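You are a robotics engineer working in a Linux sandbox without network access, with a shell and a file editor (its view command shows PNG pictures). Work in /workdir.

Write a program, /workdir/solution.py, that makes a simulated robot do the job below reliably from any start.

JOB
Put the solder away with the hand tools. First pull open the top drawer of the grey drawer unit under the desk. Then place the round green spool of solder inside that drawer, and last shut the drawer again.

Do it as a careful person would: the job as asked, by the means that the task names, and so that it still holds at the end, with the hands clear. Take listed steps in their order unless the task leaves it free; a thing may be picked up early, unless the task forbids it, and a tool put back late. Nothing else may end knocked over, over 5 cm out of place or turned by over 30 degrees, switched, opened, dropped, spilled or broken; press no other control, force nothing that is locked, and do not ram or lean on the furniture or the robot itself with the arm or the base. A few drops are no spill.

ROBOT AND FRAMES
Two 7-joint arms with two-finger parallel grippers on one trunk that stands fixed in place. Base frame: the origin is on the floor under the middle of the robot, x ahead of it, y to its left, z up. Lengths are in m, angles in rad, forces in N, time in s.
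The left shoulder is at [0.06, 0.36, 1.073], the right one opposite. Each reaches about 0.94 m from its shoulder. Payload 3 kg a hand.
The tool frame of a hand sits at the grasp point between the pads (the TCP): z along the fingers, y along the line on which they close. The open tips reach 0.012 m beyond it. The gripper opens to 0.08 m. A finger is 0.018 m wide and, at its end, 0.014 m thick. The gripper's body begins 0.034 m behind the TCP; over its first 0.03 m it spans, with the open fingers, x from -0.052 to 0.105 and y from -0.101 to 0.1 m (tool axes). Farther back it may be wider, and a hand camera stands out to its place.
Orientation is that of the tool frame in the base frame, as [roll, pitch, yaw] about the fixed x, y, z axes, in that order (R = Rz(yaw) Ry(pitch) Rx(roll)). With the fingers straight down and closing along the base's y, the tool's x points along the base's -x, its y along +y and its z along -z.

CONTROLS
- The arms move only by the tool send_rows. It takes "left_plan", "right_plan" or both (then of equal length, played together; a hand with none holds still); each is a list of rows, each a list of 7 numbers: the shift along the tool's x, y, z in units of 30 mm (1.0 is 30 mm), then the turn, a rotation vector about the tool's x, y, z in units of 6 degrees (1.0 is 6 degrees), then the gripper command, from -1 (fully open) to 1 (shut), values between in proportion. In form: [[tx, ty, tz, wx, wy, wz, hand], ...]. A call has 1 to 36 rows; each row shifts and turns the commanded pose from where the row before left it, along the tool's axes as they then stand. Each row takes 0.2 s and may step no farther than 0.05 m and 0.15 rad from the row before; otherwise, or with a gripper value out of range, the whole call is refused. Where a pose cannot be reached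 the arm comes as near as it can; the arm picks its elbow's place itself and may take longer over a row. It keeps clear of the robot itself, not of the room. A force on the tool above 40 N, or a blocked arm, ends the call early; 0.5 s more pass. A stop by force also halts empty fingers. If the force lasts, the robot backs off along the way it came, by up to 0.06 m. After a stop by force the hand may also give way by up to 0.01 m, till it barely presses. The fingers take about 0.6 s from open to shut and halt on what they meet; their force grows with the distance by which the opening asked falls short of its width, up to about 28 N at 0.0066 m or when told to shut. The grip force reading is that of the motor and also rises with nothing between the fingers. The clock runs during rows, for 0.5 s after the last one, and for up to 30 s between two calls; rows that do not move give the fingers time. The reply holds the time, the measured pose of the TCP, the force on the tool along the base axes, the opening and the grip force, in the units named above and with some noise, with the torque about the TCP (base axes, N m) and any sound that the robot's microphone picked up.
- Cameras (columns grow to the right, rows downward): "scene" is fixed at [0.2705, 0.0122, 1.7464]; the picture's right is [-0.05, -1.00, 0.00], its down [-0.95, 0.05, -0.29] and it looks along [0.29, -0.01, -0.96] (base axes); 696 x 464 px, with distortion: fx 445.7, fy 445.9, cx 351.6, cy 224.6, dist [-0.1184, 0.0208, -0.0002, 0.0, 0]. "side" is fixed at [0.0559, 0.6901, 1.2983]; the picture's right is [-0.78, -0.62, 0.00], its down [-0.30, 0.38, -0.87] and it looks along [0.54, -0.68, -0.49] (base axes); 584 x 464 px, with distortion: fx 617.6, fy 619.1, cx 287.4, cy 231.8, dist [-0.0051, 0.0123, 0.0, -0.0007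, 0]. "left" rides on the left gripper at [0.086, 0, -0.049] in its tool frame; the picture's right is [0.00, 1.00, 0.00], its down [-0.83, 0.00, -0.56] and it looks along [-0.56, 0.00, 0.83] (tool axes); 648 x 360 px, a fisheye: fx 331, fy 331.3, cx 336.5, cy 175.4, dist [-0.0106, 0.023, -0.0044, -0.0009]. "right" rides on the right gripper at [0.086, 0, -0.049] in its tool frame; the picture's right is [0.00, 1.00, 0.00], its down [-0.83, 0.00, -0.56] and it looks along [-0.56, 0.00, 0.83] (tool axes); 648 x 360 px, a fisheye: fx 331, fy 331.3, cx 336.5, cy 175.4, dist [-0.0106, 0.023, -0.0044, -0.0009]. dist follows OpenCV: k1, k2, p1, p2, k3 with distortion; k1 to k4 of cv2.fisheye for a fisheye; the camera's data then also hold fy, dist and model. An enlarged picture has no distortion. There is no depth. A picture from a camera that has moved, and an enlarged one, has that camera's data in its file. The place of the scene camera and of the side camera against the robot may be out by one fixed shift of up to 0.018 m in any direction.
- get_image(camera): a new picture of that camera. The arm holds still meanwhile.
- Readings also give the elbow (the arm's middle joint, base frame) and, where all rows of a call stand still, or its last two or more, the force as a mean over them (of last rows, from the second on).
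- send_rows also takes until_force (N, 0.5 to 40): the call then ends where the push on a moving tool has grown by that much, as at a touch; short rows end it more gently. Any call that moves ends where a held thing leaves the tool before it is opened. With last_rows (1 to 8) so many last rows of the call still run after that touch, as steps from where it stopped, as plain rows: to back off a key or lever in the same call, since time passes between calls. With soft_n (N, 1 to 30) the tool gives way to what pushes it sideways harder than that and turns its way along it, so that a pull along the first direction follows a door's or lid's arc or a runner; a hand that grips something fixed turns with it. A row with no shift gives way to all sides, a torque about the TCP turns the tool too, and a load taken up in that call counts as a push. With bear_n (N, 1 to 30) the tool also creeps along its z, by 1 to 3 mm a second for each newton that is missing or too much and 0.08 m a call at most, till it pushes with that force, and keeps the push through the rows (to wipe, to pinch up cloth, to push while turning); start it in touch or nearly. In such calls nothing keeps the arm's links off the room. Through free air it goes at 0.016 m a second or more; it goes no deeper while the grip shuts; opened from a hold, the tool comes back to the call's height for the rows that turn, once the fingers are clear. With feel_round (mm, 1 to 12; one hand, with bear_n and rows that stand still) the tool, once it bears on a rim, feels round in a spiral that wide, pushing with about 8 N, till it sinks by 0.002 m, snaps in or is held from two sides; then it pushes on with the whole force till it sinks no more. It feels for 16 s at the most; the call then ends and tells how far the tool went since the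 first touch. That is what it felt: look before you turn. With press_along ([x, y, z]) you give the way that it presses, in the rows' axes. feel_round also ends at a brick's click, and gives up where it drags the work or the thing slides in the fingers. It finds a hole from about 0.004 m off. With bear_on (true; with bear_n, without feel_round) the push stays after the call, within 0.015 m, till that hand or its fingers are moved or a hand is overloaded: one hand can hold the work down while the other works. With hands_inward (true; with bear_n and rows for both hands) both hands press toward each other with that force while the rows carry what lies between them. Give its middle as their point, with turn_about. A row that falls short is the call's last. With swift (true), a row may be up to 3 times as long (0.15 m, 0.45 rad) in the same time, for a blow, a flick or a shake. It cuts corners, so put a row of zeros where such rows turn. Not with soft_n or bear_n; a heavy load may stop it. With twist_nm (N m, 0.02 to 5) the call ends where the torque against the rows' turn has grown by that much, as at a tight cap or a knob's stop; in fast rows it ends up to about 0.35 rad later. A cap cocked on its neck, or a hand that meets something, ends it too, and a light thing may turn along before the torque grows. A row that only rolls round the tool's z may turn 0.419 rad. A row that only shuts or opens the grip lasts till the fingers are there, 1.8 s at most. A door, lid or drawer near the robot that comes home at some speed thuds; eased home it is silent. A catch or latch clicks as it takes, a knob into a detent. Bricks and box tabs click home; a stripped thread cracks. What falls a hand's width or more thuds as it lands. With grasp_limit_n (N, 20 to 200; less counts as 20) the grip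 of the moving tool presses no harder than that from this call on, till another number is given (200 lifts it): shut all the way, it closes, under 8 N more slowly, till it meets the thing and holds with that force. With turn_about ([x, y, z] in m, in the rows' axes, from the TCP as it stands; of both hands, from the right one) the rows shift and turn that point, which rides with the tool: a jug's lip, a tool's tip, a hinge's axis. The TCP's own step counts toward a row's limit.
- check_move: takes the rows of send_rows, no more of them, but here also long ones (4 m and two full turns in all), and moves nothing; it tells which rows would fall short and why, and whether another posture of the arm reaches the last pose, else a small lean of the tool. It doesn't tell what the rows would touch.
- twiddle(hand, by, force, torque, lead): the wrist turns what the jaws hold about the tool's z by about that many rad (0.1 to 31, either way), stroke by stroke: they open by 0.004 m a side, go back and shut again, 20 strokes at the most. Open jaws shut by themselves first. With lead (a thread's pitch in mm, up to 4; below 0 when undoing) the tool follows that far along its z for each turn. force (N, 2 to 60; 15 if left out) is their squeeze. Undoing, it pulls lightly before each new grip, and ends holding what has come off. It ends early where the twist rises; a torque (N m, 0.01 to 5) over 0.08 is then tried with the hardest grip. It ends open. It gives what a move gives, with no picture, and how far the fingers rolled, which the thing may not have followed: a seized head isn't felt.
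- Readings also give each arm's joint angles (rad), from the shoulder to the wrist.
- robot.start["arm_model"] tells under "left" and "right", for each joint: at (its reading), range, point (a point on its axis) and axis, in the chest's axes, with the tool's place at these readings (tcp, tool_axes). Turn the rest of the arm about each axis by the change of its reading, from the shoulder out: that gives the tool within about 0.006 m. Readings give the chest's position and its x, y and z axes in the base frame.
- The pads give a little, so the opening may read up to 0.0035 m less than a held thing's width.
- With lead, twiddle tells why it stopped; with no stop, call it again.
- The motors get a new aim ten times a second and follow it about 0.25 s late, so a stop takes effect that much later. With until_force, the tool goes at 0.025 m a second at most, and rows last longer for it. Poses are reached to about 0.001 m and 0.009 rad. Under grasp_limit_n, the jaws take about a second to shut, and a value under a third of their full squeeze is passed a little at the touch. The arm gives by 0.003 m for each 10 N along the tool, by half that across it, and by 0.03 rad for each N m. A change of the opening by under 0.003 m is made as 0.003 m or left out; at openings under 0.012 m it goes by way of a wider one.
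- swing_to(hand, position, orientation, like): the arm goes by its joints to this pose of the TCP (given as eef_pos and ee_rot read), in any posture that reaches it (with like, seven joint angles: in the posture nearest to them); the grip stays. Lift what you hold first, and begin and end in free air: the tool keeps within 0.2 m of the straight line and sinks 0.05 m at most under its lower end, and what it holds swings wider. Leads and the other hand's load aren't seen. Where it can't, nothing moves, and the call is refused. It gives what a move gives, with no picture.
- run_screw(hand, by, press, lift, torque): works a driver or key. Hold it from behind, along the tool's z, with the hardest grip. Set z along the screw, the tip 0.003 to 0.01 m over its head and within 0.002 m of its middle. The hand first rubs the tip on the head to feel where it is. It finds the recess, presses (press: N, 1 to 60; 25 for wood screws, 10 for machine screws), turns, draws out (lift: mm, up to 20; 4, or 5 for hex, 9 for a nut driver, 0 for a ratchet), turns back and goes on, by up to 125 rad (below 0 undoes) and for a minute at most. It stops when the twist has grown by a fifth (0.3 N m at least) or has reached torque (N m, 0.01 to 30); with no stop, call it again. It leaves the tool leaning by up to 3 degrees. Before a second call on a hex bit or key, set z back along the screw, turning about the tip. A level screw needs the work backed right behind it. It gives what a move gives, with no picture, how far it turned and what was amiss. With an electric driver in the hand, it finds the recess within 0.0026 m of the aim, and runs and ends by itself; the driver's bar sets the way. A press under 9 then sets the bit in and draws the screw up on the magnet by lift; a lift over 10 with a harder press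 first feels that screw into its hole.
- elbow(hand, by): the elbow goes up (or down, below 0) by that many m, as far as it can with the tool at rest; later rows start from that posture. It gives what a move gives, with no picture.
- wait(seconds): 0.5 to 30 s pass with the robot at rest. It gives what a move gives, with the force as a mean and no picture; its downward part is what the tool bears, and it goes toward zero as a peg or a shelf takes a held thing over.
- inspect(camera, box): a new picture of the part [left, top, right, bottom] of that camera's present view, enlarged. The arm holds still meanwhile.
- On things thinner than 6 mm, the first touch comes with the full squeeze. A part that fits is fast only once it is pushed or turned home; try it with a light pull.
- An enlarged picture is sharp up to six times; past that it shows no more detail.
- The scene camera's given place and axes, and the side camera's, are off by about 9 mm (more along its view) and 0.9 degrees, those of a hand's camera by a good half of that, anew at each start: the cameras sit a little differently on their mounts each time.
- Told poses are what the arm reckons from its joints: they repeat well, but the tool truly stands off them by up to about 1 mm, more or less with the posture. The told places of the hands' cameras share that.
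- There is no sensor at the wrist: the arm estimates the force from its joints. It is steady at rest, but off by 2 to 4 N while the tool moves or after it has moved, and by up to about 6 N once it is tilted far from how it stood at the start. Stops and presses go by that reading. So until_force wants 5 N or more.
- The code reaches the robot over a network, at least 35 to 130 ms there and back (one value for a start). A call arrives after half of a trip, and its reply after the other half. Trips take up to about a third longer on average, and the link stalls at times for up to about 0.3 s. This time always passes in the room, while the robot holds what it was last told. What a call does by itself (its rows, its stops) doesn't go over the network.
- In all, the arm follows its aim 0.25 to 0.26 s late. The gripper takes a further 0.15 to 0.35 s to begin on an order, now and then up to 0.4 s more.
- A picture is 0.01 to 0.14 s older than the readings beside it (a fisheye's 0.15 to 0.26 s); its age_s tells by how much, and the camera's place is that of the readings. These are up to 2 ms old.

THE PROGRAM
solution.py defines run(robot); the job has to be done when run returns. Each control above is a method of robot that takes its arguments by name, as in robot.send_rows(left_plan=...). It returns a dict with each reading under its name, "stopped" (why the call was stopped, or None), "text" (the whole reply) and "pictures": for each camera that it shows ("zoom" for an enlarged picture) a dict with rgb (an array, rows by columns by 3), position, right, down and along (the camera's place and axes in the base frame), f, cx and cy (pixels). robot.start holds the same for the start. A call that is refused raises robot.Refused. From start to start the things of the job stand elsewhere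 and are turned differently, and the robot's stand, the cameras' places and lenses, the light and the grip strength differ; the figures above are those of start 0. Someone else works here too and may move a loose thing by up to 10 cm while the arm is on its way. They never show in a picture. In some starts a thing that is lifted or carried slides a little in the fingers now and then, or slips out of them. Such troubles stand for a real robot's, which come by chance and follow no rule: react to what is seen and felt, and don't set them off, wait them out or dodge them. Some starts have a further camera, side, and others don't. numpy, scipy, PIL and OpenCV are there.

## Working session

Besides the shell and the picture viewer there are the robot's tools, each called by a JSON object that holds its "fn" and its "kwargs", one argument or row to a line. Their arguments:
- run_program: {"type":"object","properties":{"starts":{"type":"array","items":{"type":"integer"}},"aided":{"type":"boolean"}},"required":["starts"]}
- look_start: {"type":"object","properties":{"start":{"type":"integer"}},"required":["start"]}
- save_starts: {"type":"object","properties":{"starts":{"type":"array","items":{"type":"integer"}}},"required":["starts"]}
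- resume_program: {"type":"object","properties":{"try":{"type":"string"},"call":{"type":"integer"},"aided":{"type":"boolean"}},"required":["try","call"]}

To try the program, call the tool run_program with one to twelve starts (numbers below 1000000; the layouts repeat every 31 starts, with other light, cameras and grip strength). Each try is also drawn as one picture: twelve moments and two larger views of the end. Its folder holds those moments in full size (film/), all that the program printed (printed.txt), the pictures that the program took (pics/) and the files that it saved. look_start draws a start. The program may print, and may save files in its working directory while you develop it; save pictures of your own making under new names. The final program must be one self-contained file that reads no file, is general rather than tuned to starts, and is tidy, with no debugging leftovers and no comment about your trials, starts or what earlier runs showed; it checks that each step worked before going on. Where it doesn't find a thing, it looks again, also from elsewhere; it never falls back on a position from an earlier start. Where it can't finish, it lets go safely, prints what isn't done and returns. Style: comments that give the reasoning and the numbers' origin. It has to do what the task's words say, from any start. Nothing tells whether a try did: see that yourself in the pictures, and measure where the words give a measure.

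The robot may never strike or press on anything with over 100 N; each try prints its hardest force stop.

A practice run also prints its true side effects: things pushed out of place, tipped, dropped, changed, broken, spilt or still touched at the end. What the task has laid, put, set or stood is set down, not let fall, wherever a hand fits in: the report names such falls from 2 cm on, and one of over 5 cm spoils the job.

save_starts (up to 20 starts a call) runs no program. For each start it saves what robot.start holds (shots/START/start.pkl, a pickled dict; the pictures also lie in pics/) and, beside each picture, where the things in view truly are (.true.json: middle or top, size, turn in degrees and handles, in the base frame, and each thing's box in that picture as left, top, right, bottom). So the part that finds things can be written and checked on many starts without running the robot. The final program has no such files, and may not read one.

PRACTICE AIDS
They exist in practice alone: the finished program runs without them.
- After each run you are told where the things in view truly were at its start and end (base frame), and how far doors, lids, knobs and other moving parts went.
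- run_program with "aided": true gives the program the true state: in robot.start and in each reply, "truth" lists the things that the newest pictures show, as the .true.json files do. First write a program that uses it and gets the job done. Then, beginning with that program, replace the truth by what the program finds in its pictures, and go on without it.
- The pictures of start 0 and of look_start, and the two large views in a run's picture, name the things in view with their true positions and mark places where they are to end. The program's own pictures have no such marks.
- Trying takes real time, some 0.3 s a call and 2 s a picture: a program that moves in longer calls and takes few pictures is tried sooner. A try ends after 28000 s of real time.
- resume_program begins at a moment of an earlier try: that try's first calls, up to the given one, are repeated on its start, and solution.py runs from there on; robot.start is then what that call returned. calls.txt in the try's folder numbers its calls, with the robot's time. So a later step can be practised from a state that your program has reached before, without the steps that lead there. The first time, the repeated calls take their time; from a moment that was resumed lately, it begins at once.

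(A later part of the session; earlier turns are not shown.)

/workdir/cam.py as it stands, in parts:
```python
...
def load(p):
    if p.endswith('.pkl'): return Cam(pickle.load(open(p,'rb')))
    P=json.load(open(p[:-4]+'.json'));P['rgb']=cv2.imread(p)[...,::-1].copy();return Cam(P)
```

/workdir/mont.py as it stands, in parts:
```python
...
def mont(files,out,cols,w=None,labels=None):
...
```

```bash
cd /workdir && ls && wc -l src/*.py && cat src/00_head.py src/10_view.py src/20_spool.py
```

```text
cam.py
dev.py
fcal.py
kin.py
mont.py
off.py
pics
runs
scan1.py
shots
solution.py
src
start0
stub.py
t1.py
t2.py
t3.py
t4.py
t5.py
tab.py
v
x1.py
x2.py
xlib.py
   73 src/00_head.py
  106 src/10_view.py
   69 src/20_spool.py
   73 src/30_unit.py
  203 src/50_arm.py
   49 src/60_plan.py
  180 src/70_job.py
  753 total
"""Put the solder spool away in the top drawer of the grey unit under the desk.

The steps: find the unit, pull the drawer open, set the spool down on a free
patch of its floor, and shut the drawer. Every place is found in pictures; the
constants below are only sizes of the robot, the furniture and the spool.

Lengths are in m and angles in rad. The "unit frame" has its origin on the
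floor under the middle of the shut drawer fronts, x into the unit, y to the
left of someone who faces it, and z up.
"""
import itertools

import cv2
import numpy as np
from scipy.ndimage import distance_transform_edt, map_coordinates
from scipy.optimize import minimize
from scipy.spatial.transform import Rotation

# The desk and the drawer unit, triangulated with the hand cameras.
DESK_TOP = 0.750
DESK_UNDERSIDE = 0.725
OVERHANG = 0.055            # of the desk's edge over the drawer fronts
UNIT_HALF_WIDTH = 0.210
FRONT_HALF_WIDTH = 0.1875   # to the dark gap on either side of a drawer front
FRONT_TOP = 0.620           # upper edge of the top drawer's front
DRAWER_PITCH = 0.150
FRONT_THICKNESS = 0.019
BAR_HEIGHT = 0.546          # axis of the top handle's bar
BAR_STANDOFF = 0.040
BAR_THICKNESS = 0.012
DRAWER_FLOOR = 0.482
INSIDE_HALF_WIDTH = 0.170

# The spool lies on one of its two green flanges.
SPOOL_RADIUS = 0.026
SPOOL_HEIGHT = 0.026
FLANGE = 0.002

UP = np.array([0.0, 0.0, 1.0])


class Unfinished(Exception):
    """A step could not be brought about or confirmed."""


def unit_vector(v):
    return np.asarray(v, float) / np.linalg.norm(v, axis=-1, keepdims=True)


def heading(yaw):
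    return np.array([np.cos(yaw), np.sin(yaw), 0.0])


def grid(*axes):
    """All combinations of the values on the axes, one to a row."""
    return np.stack(np.meshgrid(*axes, indexing="ij"), -1).reshape(-1, len(axes))


def span(reach, step):
    """Values from -reach to reach, zero among them."""
    count = int(round(reach / step))
    return np.arange(-count, count + 1) * step


def climb(score, guess, steps):
    """The local maximum of score near guess; steps scale its parameters."""
    steps = np.asarray(steps, float)
    simplex = np.vstack([np.zeros(len(steps)), np.eye(len(steps))])
    found = minimize(lambda u: -score(guess + u * steps), simplex[0], method="Nelder-Mead",
                     options={"initial_simplex": simplex, "xatol": 0.02, "fatol": 1e-4})
    return guess + found.x * steps


# ---------------------------------------------------------------- pictures

def blur(image, sigma):
    return cv2.GaussianBlur(image.astype(np.float32), (0, 0), sigma)


class View:
    """A picture together with the model of the camera that took it."""

    def __init__(self, picture):
        self.rgb = picture["rgb"].astype(np.float32)
        self.eye = np.array(picture["position"], float)
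        self.axes = np.array([picture["right"], picture["down"], picture["along"]], float)
        self.focal = np.array([picture["f"], picture.get("fy", picture["f"])])
        self.centre = np.array([picture["cx"], picture["cy"]])
        self.dist = np.array(picture.get("dist", np.zeros(5)), float)
        self.fisheye = picture.get("model") == "fisheye"
        self.clear = np.ones(self.rgb.shape[:2], np.float32)    # 0 where the fingers hide the room

    def pixels(self, points):
        """Where base-frame points show; far outside the picture if they are behind the lens."""
        v = (np.asarray(points, float) - self.eye) @ self.axes.T
        k = self.dist
        if self.fisheye:
            off = np.hypot(v[..., 0], v[..., 1]) + 1e-12
            angle = np.arctan2(off, v[..., 2])
            a2 = angle ** 2
            scale = angle * (1 + a2 * (k[0] + a2 * (k[1] + a2 * (k[2] + a2 * k[3])))) / off
            ahead = angle < 1.3
        else:
            # The tangential terms are left out: they come to a fraction of a pixel.
            depth = np.maximum(v[..., 2], 1e-6)
            r2 = (v[..., 0] ** 2 + v[..., 1] ** 2) / depth ** 2
            scale = (1 + r2 * (k[0] + r2 * (k[1] + r2 * k[4]))) / depth
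            ahead = r2 < 1.7    # the polynomial folds back beyond the picture's corners
        return np.where(ahead[..., None], v[..., :2] * scale[..., None] * self.focal + self.centre, -1e3)

    def sample(self, image, points):
        """The values of a one-channel image at base-frame points."""
        uv = self.pixels(points)
        return map_coordinates(image, [uv[..., 1], uv[..., 0]], order=1, mode="nearest")

    def shows(self, points):
        uv = self.pixels(points)
        return map_coordinates(self.clear, [uv[..., 1], uv[..., 0]], order=0, mode="constant") > 0

    def mask_box(self, corners):
        """Marks the outline of a convex body, given by its corners, as hiding the room."""
        hull = cv2.convexHull(np.round(self.pixels(corners)).astype(np.int32))
        cv2.fillConvexPoly(self.clear, hull, 0.0)

    def brightness(self, sigma):
        """On a log scale, so that differences don't depend on the exposure."""
        return np.log(blur(self.rgb.mean(2), sigma) + 8)

    def log_ratio(self, first, second, sigma):
        """Of two colour channels; a colour cast only adds a constant to it."""
        smooth = blur(self.rgb, sigma) + 8
        return np.log(smooth[..., first] / smooth[..., second])


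def find_mount(view, tcp, axes, opening):
    """The hand camera's true place in the tool frame, or None if the fingers aren't recognised.

    The told place can be off by over a centimetre, which is more than half a
    pad's width. The black pads on the white fingers have known places in the
    tool frame, so the camera is shifted till its picture has them there.
    """
    face, thickness, root, tip = 0.009, 0.0088, -0.0055, 0.0089    # a pad, measured in enlarged pictures
    points, outward = [], []
    for side, share in itertools.product((-1, 1), np.linspace(0.1, 0.9, 8)):
        back = side * (opening / 2 + thickness)
        points += [[face, back, root + share * (tip - root)], [face - 2 * face * share, back, root],
                   [face, back - side * thickness * share * 0.8, tip]]
        outward += [[0, side, 0], [0, 0, -1], [0, 0, 1]]
    points, outward = np.array(points), np.array(outward)

    def contrast(shifts, image, reach):
        """Brighter outside the pad than inside; zero where the picture has ended."""
        outside, inside = (tcp + (points + s * reach * outward - shifts[..., None, :]) @ axes.T for s in (1, -1))
        return (view.sample(image, outside) - view.sample(image, inside)) * view.shows(outside)

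    shifts = grid(*[span(0.021, 0.0015)] * 3)
    # The root makes a border that fits all along count for more than a few strong spots.
    rough = np.sqrt(np.clip(contrast(shifts, view.brightness(1.8), 0.0015), 0, 0.9)).mean(1)
    sharp = blur(view.rgb.mean(2), 1.2)
    shift = climb(lambda s: np.sqrt(np.maximum(contrast(s, sharp, 0.0004), 0) + 1).mean(),
                  shifts[rough.argmax()], [0.001] * 3)
    if np.percentile(contrast(shift, view.brightness(1.0), 0.0012), 40) < 0.25:
        return None
    return axes.T @ (view.eye - tcp) + shift


def hand_view(picture, tcp, axes, opening, mount):
    """A hand camera's picture with its place corrected and the fingers masked."""
    view = View(picture)
    if mount is not None:
        view.eye = tcp + axes @ mount
    for side in (-1, 1):
        pad = grid([-0.011, 0.011], side * (opening / 2 + np.array([-0.002, 0.017])), [-0.008, 0.014])
        root = grid([-0.012, 0.012], side * (opening / 2 + np.array([0.004, 0.032])), [-0.030])
        view.mask_box(tcp + pad @ axes.T)
        view.mask_box(tcp + np.vstack([pad[::2], root]) @ axes.T)
    return view


# ---------------------------------------------------------------- finding the spool

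def circle(count):
    angles = np.arange(count) * 2 * np.pi / count
    return np.stack([np.cos(angles), np.sin(angles), np.zeros(count)], -1)


def greenness(view):
    """From 0 to 1. The flanges have over twice as much green as red, and little blue;
    wood, grey steel and the drawer's lining have none of either excess."""
    smooth = blur(view.rgb, 0.7)
    red, green, blue = smooth[..., 0], smooth[..., 1], smooth[..., 2]
    over_red = np.log((green + 12) / (red + 12))
    over_blue = np.log((green + 12) / (blue + 12))
    return np.clip((over_red - 0.2) / 0.3, 0, 1) * np.clip((over_blue + 0.05) / 0.15, 0, 1)


def roundness(view, green, tops):
    """How well a green disc of the spool's size is seen with its middle at each of tops, up to 1.

    The rim has to be green all round (the middle bears a label), and just
    outside it nothing may be green, except toward the camera, where the lower
    flange shows. Green boxes and small green things both fail this.
    """
    ring = circle(24)
    tops = tops[..., None, :]
    rim, around = tops + ring * (SPOOL_RADIUS - 0.005), tops + ring * (SPOOL_RADIUS + 0.006)
    # Where the ray to a point outside the rim comes down on the surface under the spool:
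    landing = around + (around - view.eye) * SPOOL_HEIGHT / (view.eye[2] - around[..., 2:])
    beside = np.linalg.norm((landing - tops)[..., :2], axis=-1) > SPOOL_RADIUS + 0.005
    rim_seen, around_seen = view.shows(rim), view.shows(around) & beside
    filled = (view.sample(green, rim) * rim_seen).sum(-1) / np.maximum(rim_seen.sum(-1), 16)
    spilt = (view.sample(green, around) * around_seen).sum(-1) / np.maximum(around_seen.sum(-1), 1)
    return filled - spilt


def fit_spool(view, top):
    """The middle of the upper flange, refined on its outline with the height kept."""
    ring = circle(72)
    # On the near side the outline is the flange's lower edge.
    near = (ring @ (view.eye - top) > SPOOL_RADIUS)[:, None] * UP * FLANGE / 2
    image = blur(view.rgb[..., 1] - view.rgb[..., 0], 1.0)
    reach = max(0.0008, np.linalg.norm(top - view.eye) / view.focal[0])    # about a pixel
    seen = view.shows(top + ring * SPOOL_RADIUS)

    def outline(xy):
        middle = np.append(xy, top[2]) - near
        step = (view.sample(image, middle + ring * (SPOOL_RADIUS - reach))
                - view.sample(image, middle + ring * (SPOOL_RADIUS + reach)))
        return (np.sqrt(np.maximum(step, 0) + 1) * seen).mean()

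    starts = top[:2] + grid(*[span(0.006, 0.0015)] * 2)
    return np.append(climb(outline, max(starts, key=outline), [0.001] * 2), top[2])


def find_spool(view, places):
    """The middle of the spool's top, sought at the places (a grid of 4 mm), or None."""
    green = greenness(view)
    # Only places with some green on their rim are worth the full test.
    places = places[view.sample(green, places[:, None] + circle(4) * 0.02).sum(1) > 1.5]
    if not len(places):
        return None
    scores = roundness(view, green, places)
    if scores.max() < 0.7:
        return None
    top = fit_spool(view, places[scores.argmax()])
    return top if roundness(view, green, top) > 0.75 else None
```

```bash
cd /workdir && cat src/30_unit.py src/50_arm.py
```

```text
# ---------------------------------------------------------------- finding the drawer unit

class Unit:
    """The unit frame's place in the base frame."""

    def __init__(self, origin, yaw):
        self.origin = np.array(origin, float)
        self.yaw = yaw
        self.axes = Rotation.from_euler("z", yaw).as_matrix()

    def to_base(self, points):
        return self.origin + np.asarray(points, float) @ self.axes.T

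    def from_base(self, points):
        return (np.asarray(points, float) - self.origin) @ self.axes

    def moved(self, x=0.0, y=0.0, z=0.0, yaw=0.0):
        return Unit(self.to_base([x, y, z]), self.yaw + yaw)


def under_desk(view, unit, points):
    """Whether the desk's top hides these unit-frame points from the camera."""
    eye = unit.from_base(view.eye)
    share = (eye[2] - DESK_UNDERSIDE) / (eye[2] - points[..., 2])
    return (share > 0) & (eye[0] + share * (points[..., 0] - eye[0]) > -OVERHANG - 0.015)


def find_desk_edge(views):
    """The yaw in which the desk's front edge is faced, and its distance from the base's origin.

    The desk is far more orange than the floor or the unit. Of the straight
    borders of that colour, only the true edge lies along one line at the
    desk's height for all cameras.
    """
    warmth = [view.log_ratio(0, 2, 1.5) for view in views]
    step = 0.01
    out, across = np.arange(0.30, 1.2, step), span(1.0, 0.02)
    best = (-np.inf, 0.0, 0.0)
    for yaw in np.radians(span(88, 1)):
        points = Unit(np.zeros(3), yaw).to_base(grid(out, across, [(DESK_TOP + DESK_UNDERSIDE) / 2]))
        votes = 0
        for view, image in zip(views, warmth):
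            value = view.sample(image, points).reshape(len(out), -1)
            seen = view.shows(points).reshape(len(out), -1)
            for gap in (2, 4):    # a narrow and a wide step, each about its own middle
                rise = np.clip(value[gap:] - value[:-gap], -0.4, 0.4) * (seen[gap:] & seen[:-gap])
                votes = votes + np.pad(rise.sum(1), gap // 2)
        best = max(best, (votes.max(), yaw, out[votes.argmax()]))
    return best[1:]


def guess_unit(hand_views, other_views):
    """The unit's place to a few centimetres: the grey stretch below the desk's edge.

    The fixed cameras only help with the edge: they see the white arms, which
    are as colourless as the unit.
    """
    yaw, distance = find_desk_edge(hand_views + other_views)
    plane = Unit(heading(yaw) * (distance + OVERHANG), yaw)
    across, heights = span(1.2, 0.01), np.arange(0.08, FRONT_TOP, 0.02)
    points = grid([0.0], across, heights)
    grey = np.zeros(len(across))
    for view in hand_views:
        seen = view.shows(plane.to_base(points)) & ~under_desk(view, plane, points)
        warmth = view.sample(view.log_ratio(0, 2, 2.0), plane.to_base(points))
        if seen.any():
            # Most of what is seen there is wooden floor; the steel is much less warm than that.
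            floor = np.percentile(warmth[seen], 70)
            grey += (np.clip(floor - warmth - 0.2, -0.1, 0.1) * seen).reshape(len(across), -1).sum(1)
    window = np.ones(int(2 * UNIT_HALF_WIDTH / 0.01) | 1)
    return plane.moved(y=across[np.convolve(grey, window, "same").argmax()])


# ---------------------------------------------------------------- the arms

FULLY_OPEN = 0.080
ROW_TIME, ROW_SHIFT, ROW_TURN = 0.2, 0.030, np.radians(6)    # the units of send_rows
ROWS_A_CALL = 36
BRISK, STEADY, GENTLE = 0.20, 0.10, 0.04    # top speeds in m/s: free air, with a load, near a touch
TURN_SPEED = 0.6                            # rad/s; a row allows 0.75
STRAIGHT_ELBOW = 0.47                       # joint 4's angle at which the arm is longest


def upright(yaw, lean=0.0):
    """Tool axes with the fingers down and the camera behind them, looking along yaw.

    A lean swings the fingertips forward, toward yaw, about their closing line.
    """
    return Rotation.from_euler("zyz", [0.0, np.pi - lean, yaw]).as_matrix()


class Chain:
    """An arm's kinematics from the model that the robot tells. Works on many postures at once."""

    def __init__(self, start, name):
        model = start["arm_model"][name]
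        chest, axes = np.array(start["chest position"]), np.array(start["chest axes"])
        self.home = np.array(model["at"])
        self.low, self.high = np.array(model["range"]).T
        self.points = chest + np.array(model["point"]) @ axes
        self.joint_axes = unit_vector(np.array(model["axis"]) @ axes)
        self.tcp = chest + np.array(model["tcp"]) @ axes
        self.tool = (np.array(model["tool_axes"]) @ axes).T
        self.shoulder = self.points[0]

    def forward(self, postures):
        """The TCP, the tool's axes, and a point and the axis of each joint."""
        turn, shift = np.tile(np.eye(3), (len(postures), 1, 1)), np.zeros((len(postures), 3))
        points, axes = [], []
        for point, axis, angles in zip(self.points, self.joint_axes, (postures - self.home).T):
            points.append(turn @ point + shift)
            axes.append(turn @ axis)
            turn = turn @ Rotation.from_rotvec(angles[:, None] * axis).as_matrix()
            shift = points[-1] - turn @ point
        return turn @ self.tcp + shift, turn @ self.tool, np.stack(points, 1), np.stack(axes, 1)

    def solve(self, postures, tcp, tool, rounds=60):
        """Damped least squares from the postures toward a pose: the new postures and how easy they are.

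        Ease is the least room that any joint has left, in rad, or below zero
        by the miss where the pose isn't reached.
        """
        lever = 0.3    # weighs a rad of turn against a m of shift
        for _ in range(rounds):
            at, turned, points, axes = self.forward(postures)
            error = np.hstack([tcp - at, lever * Rotation.from_matrix(tool @ turned.swapaxes(1, 2)).as_rotvec()])
            miss = np.linalg.norm(error, axis=1)
            if miss.max() < 2e-4:
                break
            jacobian = np.concatenate([np.cross(axes, at[:, None] - points), lever * axes], 2)
            # Joints near a limit are made reluctant, as the arm's own controller makes them.
            free = np.clip(np.minimum(postures - self.low, self.high - postures) / 0.25, 0.05, 1)[..., None]
            damping = (1e-4 + 0.02 * miss)[:, None, None] * np.eye(6)
            pull = np.linalg.solve(jacobian.swapaxes(1, 2) @ (free * jacobian) + damping, error[..., None])
            step = ((free * jacobian) @ pull)[..., 0]
            step *= np.minimum(1, 0.4 / (np.abs(step).max(1, keepdims=True) + 1e-9))
            postures = np.clip(postures + step, self.low, self.high)
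        room = np.minimum(postures - self.low, self.high - postures).min(1)
        return postures, np.where(miss < 1e-3, np.minimum(room, postures[:, 3] - STRAIGHT_ELBOW), -miss)

    def ease(self, tcps, tools):
        """How easily each pose is reached in the start's kind of posture: elbow up, wrist unflipped."""
        tcps, tools = np.reshape(tcps, (-1, 3)), np.reshape(tools, (-1, 3, 3))
        best = np.full(len(tcps), -np.inf)
        for roll in (-2.8, -1.0, 0.8):    # the last joint's range, covered in three tries
            seeds = np.tile(np.append(self.home[:6], roll), (len(tcps), 1))
            postures, ease = self.solve(seeds, tcps, tools)
            best = np.maximum(best, np.where(np.abs(postures[:, 4]) < 1.6, ease, -1.0))
        return best

    def follow(self, posture, poses):
        """The least ease along a path of poses."""
        postures, least = np.array([posture]), np.inf
        for tcp, tool in poses:
            postures, ease = self.solve(postures, tcp, tool, rounds=15)
            least = min(least, ease[0])
        return least


class Dropped(Unfinished):
    """The thing in the hand has left it."""


class Hand:
    """Moves one arm and takes its camera's pictures."""

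    def __init__(self, robot, name):
        self.robot, self.name = robot, name
        self.chain = Chain(robot.start, name)
        self.asked_opening = FULLY_OPEN
        self.parked = False
        self.read(robot.start)
        self.mount = None
        self.first_view = self.view_of(robot.start["pictures"][name])

    def read(self, reply):
        self.tcp = np.array(reply[self.name + "_eef_pos"])
        self.tool = Rotation.from_euler("xyz", reply[self.name + "_ee_rot"]).as_matrix()
        self.posture = np.array(reply[self.name + "_joint angles"])
        self.opening = reply[self.name + "_width"]
        self.force = np.array(reply[self.name + "_force"])
        self.stopped = reply["stopped"]

    def view_of(self, picture):
        if self.mount is None and self.opening > 0.07:    # wide fingers give the best scale
            self.mount = find_mount(View(picture), self.tcp, self.tool, self.opening)
        return hand_view(picture, self.tcp, self.tool, self.opening, self.mount)

    def look(self):
        return self.view_of(self.robot.get_image(camera=self.name)["pictures"][self.name])

    def bearing(self, point):
        """The yaw at which a point lies from the shoulder."""
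        dx, dy, _ = point - self.chain.shoulder
        return np.arctan2(dy, dx)

    def path(self, poses, speed):
        """Poses a row apart along straight legs. Each leg eases in and out, so its corners aren't cut
        and nothing in the drawer is set rolling."""
        def leg(start, start_tool, end, turn):
            seconds = max(np.linalg.norm(end - start) / speed, np.linalg.norm(turn) / TURN_SPEED)
            rows = max(1, int(np.ceil(seconds / ROW_TIME)) + 2)
            pace = np.minimum(np.minimum(np.arange(1, rows + 1), np.arange(rows, 0, -1)), 2) / 2
            return [(start + (end - start) * share, start_tool @ Rotation.from_rotvec(turn * share).as_matrix())
                    for share in np.cumsum(pace) / pace.sum()]

        path = [(self.tcp, self.tool)]
        for end, end_tool in poses:
            turn = Rotation.from_matrix(path[-1][1].T @ end_tool).as_rotvec()
            angle = np.linalg.norm(turn)
            ways = [leg(*path[-1], end, turn)]
            if angle > 1.0:    # the wrist may run out of travel on the short way round
                ways.append(leg(*path[-1], end, turn * (1 - 2 * np.pi / angle)))
                ways.sort(key=lambda way: self.chain.follow(self.posture, path + way) < 0.02)
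            path += ways[0]
        return path

    def rows(self, path):
        grip = 1 - 2 * self.asked_opening / FULLY_OPEN
        return [[*(tool.T @ (end - start) / ROW_SHIFT).tolist(),
                 *(Rotation.from_matrix(tool.T @ end_tool).as_rotvec() / ROW_TURN).tolist(), float(grip)]
                for (start, tool), (end, end_tool) in zip(path, path[1:])]

    def send(self, rows, **options):
        self.parked = False
        for first in range(0, len(rows), ROWS_A_CALL):
            self.read(self.robot.send_rows(**{self.name + "_plan": rows[first:first + ROWS_A_CALL]}, **options))
            if self.stopped:
                break

    def can_follow(self, *poses):
        """Asks the robot, which also knows its own body's shape."""
        rows = self.rows([(self.tcp, self.tool), *poses])
        return "fall short" not in self.robot.check_move(**{self.name + "_plan": rows})["text"]

    def is_at(self, tcp, tool):
        # Several times the 1 mm and 0.009 rad to which poses are reached.
        return (np.linalg.norm(tcp - self.tcp) < 0.005
                and Rotation.from_matrix(self.tool.T @ tool).magnitude() < 0.04)

    def glide(self, *poses, speed=BRISK):
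        """Goes through the poses, and makes sure that it got to the last."""
        holding = self.holds_something()
        for way in (poses, poses[-1:]):
            self.send(self.rows(self.path(way, speed)))
            if holding and not self.holds_something():
                raise Dropped(f"the {self.name} hand lost its hold")
            if self.is_at(*poses[-1]):
                return
            if self.stopped or np.linalg.norm(poses[-1][0] - self.tcp) > 0.02:
                break    # only a small remainder is safe to make good in a straight line
        raise Unfinished(f"the {self.name} hand fell short of its aim ({self.stopped or 'out of reach'})")

    def shift(self, by, speed=BRISK):
        self.glide((self.tcp + by, self.tool), speed=speed)

    def feel(self, tcp, force):
        """Goes slowly toward a place till the push has grown by force. Tells whether it touched."""
        self.send(self.rows(self.path([(tcp, self.tool)], 0.02)), until_force=force)
        return bool(self.stopped)

    def swing(self, tcp, tool, posture):
        self.parked = False
        self.read(self.robot.swing_to(hand=self.name, position=tcp.tolist(), like=posture.tolist(),
                                      orientation=Rotation.from_matrix(tool).as_euler("xyz").tolist()))
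        if not self.is_at(tcp, tool):
            raise Unfinished(f"the {self.name} arm could not change its posture ({self.stopped})")

    def set_opening(self, opening):
        self.asked_opening = opening
        self.send(self.rows([(self.tcp, self.tool)] * 2))

    def holds_something(self):
        return self.asked_opening == 0 and self.opening > 0.005
```

```bash
cd /workdir && cat src/60_plan.py src/70_job.py dev.py stub.py off.py mont.py
```

```text
# ---------------------------------------------------------------- reaching the handle

FIRST_PULL = 0.16     # by the handle: about as far as the wrist can come back before it meets the robot's stand
FULL_PULL = 0.37      # of the runners' 0.415, so the drawer never hits their stop
LAST_PUSH = 0.12      # what is left for the handle when shutting
LANE = -0.245         # unit-frame x where the hand goes up and down, clear of the handle after the first pull
TURNING_HEIGHT = 0.95    # a swing sinks by 0.05 at most and the hand is 0.11 wide: that stays above the desk


def bar(unit, pull=0.0):
    return unit.to_base([-BAR_STANDOFF - pull, 0.0, BAR_HEIGHT])


def stand_clearance(tcps, tools, points):
    """From the wrist to the plate that carries the arms (front edge at x = 0.16, 0.68 to 0.74 high)."""
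    balls = np.stack([tcps - 0.25 * tools[..., 2], points[:, 4], (points[:, 3] + 3 * points[:, 4]) / 4], 1)
    return np.hypot(np.maximum(balls[..., 0] - 0.16, 0), np.maximum(np.abs(balls[..., 2] - 0.71) - 0.03, 0)).min(1) - 0.06


def plan_handle_grips(unit, hands):
    """Ways to pinch the bar from above and below, best first: (hand, tool axes, posture at the turning place).

    The handle is low and may be at the very end of an arm's reach, and there
    only a flipped wrist gets the fingers level enough. So many postures are
    tried along the whole way. Above 35 degrees of pitch the gripper's body
    would meet the unit's top edge.
    """
    pitch, yaw, roll, _ = np.radians(grid([15, 20, 25, 30, 35], span(24, 8), [90, -90], range(10))).T
    level = Rotation.from_euler("zyx", np.stack([roll, np.pi / 2 + pitch, 0 * pitch], 1))
    about_closing_line = Rotation.from_rotvec(np.outer(yaw, [0, 1, 0]))
    tools = unit.axes @ (level * about_closing_line).as_matrix()
    way = [[x, 0, BAR_HEIGHT] for x in np.linspace(-BAR_STANDOFF + 0.008, LANE, 8)]
    way += [[LANE, 0, z] for z in np.linspace(BAR_HEIGHT, TURNING_HEIGHT, 10)[1:]]
    random, plans = np.random.default_rng(0), []
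    for hand in hands:
        chain = hand.chain
        # Seeds with the elbow up and the upper arm forward; the wrist is anywhere.
        postures = random.uniform(chain.low, chain.high, (len(tools), 7))
        postures[:, :4] = random.uniform([-0.8, 1.0, -0.5, 0.8], [0.8, 1.6, 0.5, 1.8], (len(tools), 4))
        score = np.full(len(tools), 0.3)    # more room than that is of no further use
        for number, tcp in enumerate(unit.to_base(way)):
            postures, ease = chain.solve(postures, tcp, tools, rounds=10 if number else 80)
            clearance = stand_clearance(*chain.forward(postures)[:3])
            score = np.minimum(score, np.minimum(ease, 8 * clearance))
        taste = 0.05 * (np.abs(pitch - np.radians(25)) + np.abs(yaw))
        plans += [(score[k] - taste[k], hand, tools[k], postures[k]) for k in np.flatnonzero(score > 0)]
    return [plan[1:] for plan in sorted(plans, key=lambda plan: -plan[0])]


# ---------------------------------------------------------------- the job

TRAVEL_HEIGHT = 0.83    # the fingertips and a held spool pass over the desk and the spool
GRIP_DEPTH = 0.006      # of the TCP under the spool's top
HANDLE_OPENING = 0.036


class Job:
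    def __init__(self, robot):
        self.robot = robot
        self.hands = [Hand(robot, "left"), Hand(robot, "right")]
        self.unit = None
        self.pull = 0.0
        self.handle_grip = None

    def park(self, hand):
        if not hand.parked:
            place = hand.chain.shoulder * [0, 1.2, 0] + [0.40, 0.0, 1.02]
            risen = np.append(hand.tcp[:2], max(hand.tcp[2], TRAVEL_HEIGHT))
            hand.glide((risen, hand.tool), (place, upright(0.0)))
            hand.parked = True

    def use(self, hand):
        for other in self.hands:
            if other is not hand:
                self.park(other)
        return hand

    def handiest(self, *poses):
        tcps, tools = zip(*poses)
        return self.use(max(self.hands, key=lambda hand: hand.chain.ease(tcps, tools).min()))

    def locate_unit(self):
        fixed = [View(self.robot.start["pictures"]["scene"])]
        guess = guess_unit([hand.first_view for hand in self.hands], fixed)
        pose = guess.to_base([-0.27, 0.0, TRAVEL_HEIGHT]), upright(guess.yaw)
        hand = self.handiest(pose)
        hand.glide(pose)
        self.unit = fit_unit(hand.look(), guess)

    def take_handle(self):
        unit = self.unit
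        turning, lane = unit.to_base([LANE, 0, TURNING_HEIGHT]), unit.to_base([LANE, 0, BAR_HEIGHT])
        for hand, tool, posture in ([self.handle_grip] if self.handle_grip else plan_handle_grips(unit, self.hands)[:6]):
            self.use(hand)
            hand.glide((turning, upright(hand.bearing(turning))))
            self.upright_posture = hand.posture
            hand.set_opening(HANDLE_OPENING)
            hand.swing(turning, tool, posture)
            if hand.can_follow((lane, tool), (bar(unit, -0.003), tool), (lane, tool), (turning, tool)):
                break
            hand.swing(turning, upright(hand.bearing(turning)), self.upright_posture)
        else:
            raise Unfinished("no arm reaches the handle")
        self.handle_grip = hand, tool, posture
        hand.glide((lane, tool), (bar(unit, self.pull + 0.08), tool))
        view = hand.look()
        if self.pull == 0:
            self.unit = fit_unit(view, unit)
        hand.glide((bar(self.unit, self.pull), tool), speed=STEADY)
        hand.set_opening(0.0)
        hand.look()
        return hand

    def leave_handle(self, hand):
        hand.set_opening(HANDLE_OPENING)
        turning = self.unit.to_base([LANE, 0, TURNING_HEIGHT])
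        hand.glide((self.unit.to_base([LANE, 0, BAR_HEIGHT]), hand.tool), speed=STEADY)
        hand.look()
        hand.glide((turning, hand.tool))
        hand.swing(turning, upright(hand.bearing(turning)), self.upright_posture)

    def at_front(self, pull, offset, height=FRONT_TOP - 0.013):
        lean = np.radians(np.interp(pull, [FIRST_PULL, FULL_PULL], [15, 0]))
        return self.unit.to_base([offset - pull, 0.0, height]), upright(self.unit.yaw, lean)

    def slide_drawer(self, goal):
        touch, gap = (FRONT_THICKNESS + 0.011, 0.013) if goal > self.pull else (-0.011, -0.015)
        first, last = self.at_front(self.pull, touch + gap), self.at_front(goal, touch)
        hand = self.handiest(first, last)
        hand.glide(self.at_front(self.pull, touch + gap, TRAVEL_HEIGHT))
        hand.look()
        hand.set_opening(0.0)
        hand.glide(self.at_front(self.pull, touch + gap, FRONT_TOP + 0.025))
        hand.feel(first[0], 10)
        hand.glide(last, speed=0.08)
        hand.glide(self.at_front(goal, touch + gap), self.at_front(goal, touch + gap, TRAVEL_HEIGHT))
        hand.set_opening(FULLY_OPEN)
        self.pull = goal
        return hand

    def open_drawer(self):
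        hand = self.take_handle()
        hand.glide((bar(self.unit, FIRST_PULL), hand.tool), speed=0.08)
        self.pull = FIRST_PULL
        self.leave_handle(hand)
        hand = self.slide_drawer(FULL_PULL)
        hand.glide((self.unit.to_base([0.07 - self.pull, 0, 0.78]), upright(self.unit.yaw, -0.2)))
        hand.look()
        self.robot.inspect(camera=hand.name, box=[144, 0, 504, 360])
        hand.glide((self.unit.to_base([0.16 - self.pull, 0, 0.70]), upright(self.unit.yaw, -0.4)))
        hand.look()
        hand.shift(UP * 0.14)

    def desk_places(self):
        return self.unit.to_base(grid(np.arange(-0.07, 0.6, 0.004), np.arange(-0.5, 0.8, 0.004), [DESK_TOP + SPOOL_HEIGHT]))

    def grasp_pose(self, hand, top, lean):
        yaw = hand.bearing(top)
        return top - UP * GRIP_DEPTH, upright(yaw + np.pi, -lean) if lean else upright(yaw)

    def pick(self, hand, top, lean):
        hand.set_opening(FULLY_OPEN)
        for back in (0.13, 0.045):
            tcp, tool = self.grasp_pose(hand, top, lean)
            hand.glide((tcp - tool[:, 2] * back, tool))
            top = find_spool(hand.look(), self.desk_places())
        tcp, tool = self.grasp_pose(hand, top, lean)
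        hand.glide((tcp - tool[:, 2] * 0.045, tool))
        hand.feel(tcp, 10)
        hand.look()
        hand.set_opening(0.0)
        hand.look()

    def stow_spool(self):
        unit = self.unit
        spot = unit.to_base([FRONT_THICKNESS - self.pull + 0.115, -0.10, DRAWER_FLOOR + SPOOL_HEIGHT - GRIP_DEPTH])
        tool = upright(unit.yaw - np.pi / 2)
        for hand in self.hands:
            self.park(hand)
        top = find_spool(View(self.robot.get_image(camera="scene")["pictures"]["scene"]), self.desk_places())
        hand = self.handiest((spot, tool))
        if hand.chain.ease(*self.grasp_pose(hand, top + heading(hand.bearing(top)) * 0.015, 0.0))[0] < 0.1:
            leans = np.radians([20, 25, 30, 35, 40, 45])
            ease, lean, fetcher = max(((min(h.chain.ease(*self.grasp_pose(h, top, lean))[0], 0.35), -lean, h)
                                       for h in self.hands for lean in leans), key=lambda a: a[:2])
            self.use(fetcher)
            self.pick(fetcher, top, -lean)
            top = unit.to_base([0.0, -0.10, DESK_TOP + SPOOL_HEIGHT])
            tcp, slant = self.grasp_pose(fetcher, top, -lean)
            fetcher.glide((fetcher.tcp + UP * 0.012, fetcher.tool), (tcp + UP * 0.012, slant), speed=STEADY)
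            fetcher.feel(tcp - UP * 0.005, 6)
            fetcher.set_opening(FULLY_OPEN)
            fetcher.shift(-slant[:, 2] * 0.13)
            self.use(hand)
        self.pick(hand, top, 0.0)
        hand.shift(UP * 0.025, STEADY)
        hand.look()
        edge = np.append(unit.to_base([-0.01, -0.10, 0])[:2], hand.tcp[2])
        over = np.append(spot[:2], hand.tcp[2])
        hand.glide((edge, tool), (over, tool), speed=STEADY)
        hand.glide((spot + UP * 0.05, tool), speed=STEADY)
        hand.look()
        hand.feel(spot - UP * 0.006, 6)
        hand.look()
        hand.set_opening(0.062)
        hand.shift(UP * 0.09, STEADY)
        hand.look()
        hand.glide((np.append(spot[:2], TRAVEL_HEIGHT), tool))

    def shut_drawer(self):
        self.slide_drawer(LAST_PUSH)
        hand = self.take_handle()
        hand.glide((bar(self.unit, 0.015), hand.tool), speed=0.06)
        hand.feel(bar(self.unit, -0.008), 10)
        self.pull = 0.0
        self.leave_handle(hand)


def run(robot):
    job = Job(robot)
    try:
        job.locate_unit()
        job.open_drawer()
        job.stow_spool()
        job.shut_drawer()
        for hand in job.hands:
            job.park(hand)
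    except (Unfinished, robot.Refused) as reason:
        print("Not done:", reason)


# ======== development overlay ========
import pickle as _pk, traceback as _tb, time as _tm
np.set_printoptions(precision=4, suppress=True, linewidth=200)
_REC = []; _LOG = open("dev.log", "w"); _ST = {}
def _log(*a): print(*a, file=_LOG, flush=True)
class _Spy:
    def __init__(s, r): s._r = r; s.start = r.start; s.Refused = r.Refused; s.n = 0; s.last = r.start; _ST['spy'] = s; s.note(r.start)
    def note(s, rep):
        for t in rep.get('truth') or []: _ST[t['name']] = t
    def __getattr__(s, name):
        f = getattr(s._r, name)
        def call(**kw):
            s.n += 1
            who = '>'.join(fr.name for fr in _tb.extract_stack()[:-1] if fr.name not in ('run', '_run', 'send', '<module>') and 'solution' in fr.filename)
            try: rep = f(**kw)
            except Exception as e: _log(s.n, who, name, 'REFUSED', e); raise
            s.note(rep)
            h = kw.get('hand') or ('left' if 'left_plan' in kw else 'right')
            if name in ('send_rows', 'swing_to', 'wait'):
                s.last = rep
                extra = [l for l in rep['text'].split('\n') if not l.startswith(('left_', 'right_', 'chest', 'time', 'left joints', 'right joints'))]
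                _log(s.n, rep['time'], who, h[0], rep[h + '_eef_pos'], 'F', rep[h + '_force'], 'w', rep[h + '_width'], 'q', np.round(rep[h + '_joint angles'], 2).tolist(), rep['stopped'] or '', extra or '')
            elif name == 'check_move': _log(s.n, who, rep['text'])
            else:
                c = kw['camera']; l = s.last
                _REC.append(dict(n=s.n, who=who, cam=c, kind=name, pic=list(rep['pictures'].values())[0], truth=rep.get('truth'),
                                 pose={k: l[c + k] for k in ('_eef_pos', '_ee_rot', '_width')} if c in ('left', 'right') else None))
                _log(s.n, who, name, c)
            return rep
        return call
_run = run
def run(robot):
    spy = _Spy(robot)
    try: _run(spy)
    finally: _pk.dump(dict(start=robot.start, rec=_REC), open('rec.pkl', 'wb'))
def fit_unit(view, guess):
    dr = _ST['top drawer unit drawer']; n = unit_vector(dr['axis']); o = np.array(dr['handles'][0]) - n * (BAR_STANDOFF + dr['now']); o[2] = 0
    return Unit(o, np.arctan2(-n[1], -n[0]))
import glob,pickle,json,os,numpy as np,cv2,sys,time
src=''.join(open(f).read() for f in sorted(glob.glob('/workdir/src/*.py')))
exec(compile(src,'src','exec'))
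np.set_printoptions(precision=4,suppress=True,linewidth=200)
SH=sorted(int(x) for x in os.listdir('/workdir/shots'))
def truth(s):
    s=s if s in SH else s%31
    th={}
    for f in glob.glob(f'/workdir/shots/{s}/pics/*.true.json'):
        for t in json.load(open(f))['things']: th[t['name']]=t
    dr=th['top drawer unit drawer'];n=unit_vector(dr['axis']);H=np.array(dr['handles'][0])
    o=H-n*BAR_STANDOFF;o[2]=0
    return Unit(o,np.arctan2(-n[1],-n[0])),np.array(th['solder spool']['centre'])+[0,0,0.013]
def start(s): return pickle.load(open(f'/workdir/shots/{s}/start.pkl','rb'))
def hview(d,h):
    p=np.array(d[h+'_eef_pos']);R=Rotation.from_euler('xyz',d[h+'_ee_rot']).as_matrix();w=d[h+'_width']
    m=find_mount(View(d['pictures'][h]),p,R,w)
    return hand_view(d['pictures'][h],p,R,w,m),m
import sys,cv2,numpy as np
def mont(files,out,cols,w=None,labels=None):
    ims=[cv2.imread(f) if isinstance(f,str) else f for f in files]
    if w: ims=[cv2.resize(i,(w,int(i.shape[0]*w/i.shape[1])),interpolation=cv2.INTER_AREA) for i in ims]
    H=max(i.shape[0] for i in ims);W=max(i.shape[1] for i in ims)
    rows=(len(ims)+cols-1)//cols
    M=np.zeros((rows*H,cols*W,3),np.uint8)
    for k,i in enumerate(ims):
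        y,x=k//cols*H,k%cols*W
        M[y:y+i.shape[0],x:x+i.shape[1]]=i
        if labels: cv2.putText(M,str(labels[k]),(x+4,y+16),0,0.55,(0,255,255),2)
    cv2.imwrite(out,M)
```

```bash
cd /workdir && cat runs/006_start8/dev.log; ls runs/006_start8 runs/006_start8/pics; cat runs/006_start8/printed.txt
```

```text
1 3.8 locate_unit>handiest>use>park>glide r [0.3995, -0.4324, 1.0203] F [-0.8, 1.7, -0.4] w 0.0799 q [-0.11, -0.57, -0.1, 2.76, -0.07, 0.95, -0.16]  
2 6.0 locate_unit>glide l [0.5252, -0.0798, 0.8299] F [-0.4, 2.0, -0.3] w 0.0799 q [0.62, 0.61, 0.14, 1.86, -0.13, 0.68, 0.84]  
3 locate_unit>look get_image left
4 12.5 open_drawer>take_handle>use>park>glide l [0.3993, 0.4325, 1.0186] F [-0.1, 0.6, -1.8] w 0.0799 q [0.03, -0.58, -0.24, 2.76, -0.16, 0.96, -0.09]  
5 15.6 open_drawer>take_handle>glide r [0.5656, -0.0789, 0.9492] F [-0.9, -0.2, -0.9] w 0.0799 q [0.27, 0.25, 0.25, 2.09, -0.09, 0.82, 0.06]  
6 16.9 open_drawer>take_handle>set_opening r [0.5656, -0.0793, 0.9493] F [-0.8, -0.1, -0.9] w 0.0358 q [0.27, 0.25, 0.25, 2.09, -0.09, 0.82, 0.06]  
7 20.6 open_drawer>take_handle>swing r [0.5647, -0.0806, 0.9497] F [-0.8, 0.2, -1.3] w 0.0358 q [0.74, 0.16, -0.15, 2.36, -2.2, 0.66, -2.1]  
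8 open_drawer>take_handle>can_follow every row is in reach
9 25.1 open_drawer>take_handle>glide r [0.6906, -0.0788, 0.547] F [-2.0, 0.0, -1.3] w 0.0358 q [0.61, 1.44, -0.13, 1.31, -2.42, 0.74, -1.74]  
10 open_drawer>take_handle>look get_image right
11 26.9 open_drawer>take_handle>glide r [0.7703, -0.0798, 0.5458] F [-2.2, 1.3, -1.3] w 0.0358 q [0.47, 1.69, -0.12, 0.79, -2.31, 0.53, -2.0]  
12 28.3 open_drawer>take_handle>set_opening r [0.7705, -0.0799, 0.546] F [-1.7, -0.4, 1.4] w 0.0115 q [0.47, 1.69, -0.12, 0.79, -2.32, 0.53, -1.99]  
13 open_drawer>take_handle>look get_image right
14 31.5 open_drawer>glide r [0.6115, -0.0798, 0.546] F [1.8, 3.4, 2.4] w 0.0115 q [0.71, 1.33, -0.11, 1.62, -2.43, 0.92, -1.61]  
15 33.1 open_drawer>leave_handle>set_opening r [0.6114, -0.0799, 0.5458] F [-0.9, 1.3, -0.7] w 0.0365 q [0.71, 1.33, -0.11, 1.62, -2.42, 0.92, -1.61]  
16 34.6 open_drawer>leave_handle>glide r [0.563, -0.0808, 0.5451] F [0.1, 0.4, -0.4] w 0.0365 q [0.77, 1.28, -0.1, 1.76, -2.39, 1.0, -1.57]  
17 open_drawer>leave_handle>look get_image right
18 37.9 open_drawer>leave_handle>glide r [0.5665, -0.0797, 0.95] F [-1.6, 0.9, -2.7] w 0.0365 q [0.82, 0.17, -0.24, 2.36, -2.2, 0.65, -2.08]  
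19 41.5 open_drawer>leave_handle>swing r [0.5648, -0.0805, 0.95] F [-0.3, -0.4, -0.9] w 0.0365 q [0.28, 0.24, 0.23, 2.1, -0.07, 0.81, 0.05]  
20 43.5 open_drawer>slide_drawer>glide r [0.6928, -0.0793, 0.8297] F [-0.8, 0.5, 0.1] w 0.0365 q [0.44, 0.68, -0.02, 1.81, -0.23, 0.43, 0.62]  
21 open_drawer>slide_drawer>look get_image right
22 44.7 open_drawer>slide_drawer>set_opening r [0.693, -0.0801, 0.8296] F [-0.3, 1.1, -0.7] w 0.0 q [0.44, 0.68, -0.02, 1.82, -0.23, 0.43, 0.62]  
23 46.6 open_drawer>slide_drawer>glide r [0.6932, -0.0795, 0.645] F [-0.8, 0.0, 0.3] w 0.0 q [0.47, 1.12, -0.07, 1.58, -0.24, 0.22, 0.67]  
24 49.6 open_drawer>slide_drawer>feel r [0.6925, -0.0798, 0.6077] F [-1.0, 0.1, 0.8] w 0.0 q [0.47, 1.22, -0.07, 1.49, -0.23, 0.2, 0.68]  
25 53.4 open_drawer>slide_drawer>glide r [0.4707, -0.0801, 0.6065] F [4.2, -0.3, 0.8] w 0.0 q [0.54, 0.94, 0.02, 2.13, -0.25, 0.06, 0.79]  
26 56.1 open_drawer>slide_drawer>glide r [0.482, -0.0808, 0.8292] F [-0.8, -0.2, -2.5] w 0.0 q [0.39, 0.33, 0.18, 2.37, -0.13, 0.45, 0.68]  
27 57.5 open_drawer>slide_drawer>set_opening r [0.4821, -0.0805, 0.8292] F [-1.4, 0.6, -1.5] w 0.0799 q [0.39, 0.33, 0.18, 2.37, -0.13, 0.45, 0.68]  
28 58.8 open_drawer>glide r [0.5104, -0.0798, 0.7806] F [-1.1, 0.3, -0.8] w 0.0799 q [0.3, 0.55, 0.23, 2.14, -0.03, 0.65, 0.53]  
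29 open_drawer>look get_image right
30 open_drawer inspect right
31 60.7 open_drawer>glide r [0.6006, -0.08, 0.6993] F [-0.8, -0.7, 0.1] w 0.0799 q [0.26, 0.98, 0.2, 1.54, -0.01, 1.0, 0.42]  
32 open_drawer>look get_image right
33 62.5 open_drawer>shift>glide r [0.5996, -0.0807, 0.8395] F [0.5, -0.2, -2.3] w 0.0799 q [0.24, 0.7, 0.23, 1.65, 0.02, 1.18, 0.43]  
34 66.3 stow_spool>park>glide r [0.3989, -0.4306, 1.0205] F [0.4, 0.1, -1.8] w 0.0799 q [-0.16, -0.58, -0.04, 2.77, -0.03, 0.95, -0.18]  
35 stow_spool get_image scene
36 67.8 stow_spool>pick>set_opening r [0.399, -0.4303, 1.0205] F [0.3, 0.0, -1.6] w 0.0799 q [-0.16, -0.58, -0.04, 2.77, -0.03, 0.95, -0.18]  
37 74.0 stow_spool>pick>glide r [0.8587, -0.316, 0.861] F [-2.6, 0.3, -0.8] w 0.0799 q [0.3, 0.94, -0.17, 1.44, 1.28, -0.0, 2.06]  
38 stow_spool>pick>look get_image right
39 75.3 stow_spool>pick>glide r [0.8818, -0.3205, 0.8381] F [-1.6, 0.0, -0.8] w 0.0799 q [0.52, 1.14, -0.56, 1.28, 1.55, 0.21, 2.09]  ['right hand out of reach, approached as far as the arm can: row 3 (row 3: joint 7 at its end (1 is at the shoulder); short by 0.02 m and 0.0 rad)']
runs/006_start8:
calls.txt
dev.log
film
film.png
pics
printed.txt
rec.pkl
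solution.py

runs/006_start8/pics:
000_left.json
000_left.png
000_right.json
000_right.png
000_scene.json
000_scene.png
000_side.json
000_side.png
004_left.json
004_left.png
013_right.json
013_right.png
017_right.json
017_right.png
022_right.json
022_right.png
027_right.json
027_right.png
038_right.json
038_right.png
039_zoom.json
039_zoom.png
041_right.json
041_right.png
045_scene.json
045_scene.png
049_right.json
049_right.png
Not done: the right hand fell short of its aim (out of reach)
```

```bash
cd /workdir && cat > rv.py <<'E'
import sys,pickle,glob,cv2,numpy as np
from mont import mont
d=glob.glob(f'runs/{sys.argv[1]}*')[0]
R=pickle.load(open(d+'/rec.pkl','rb'))['rec']
if len(sys.argv)>2: R=[r for r in R if str(r['n']) in sys.argv[2].split(',')]
mont([cv2.cvtColor(r['pic']['rgb'],cv2.COLOR_RGB2BGR) for r in R],'v/rec.png',3 if len(R)>4 else 2,648,[f"{r['n']} {r['who'][-40:]}" for r in R])
E
python rv.py 006
```

```text
(no output)
```

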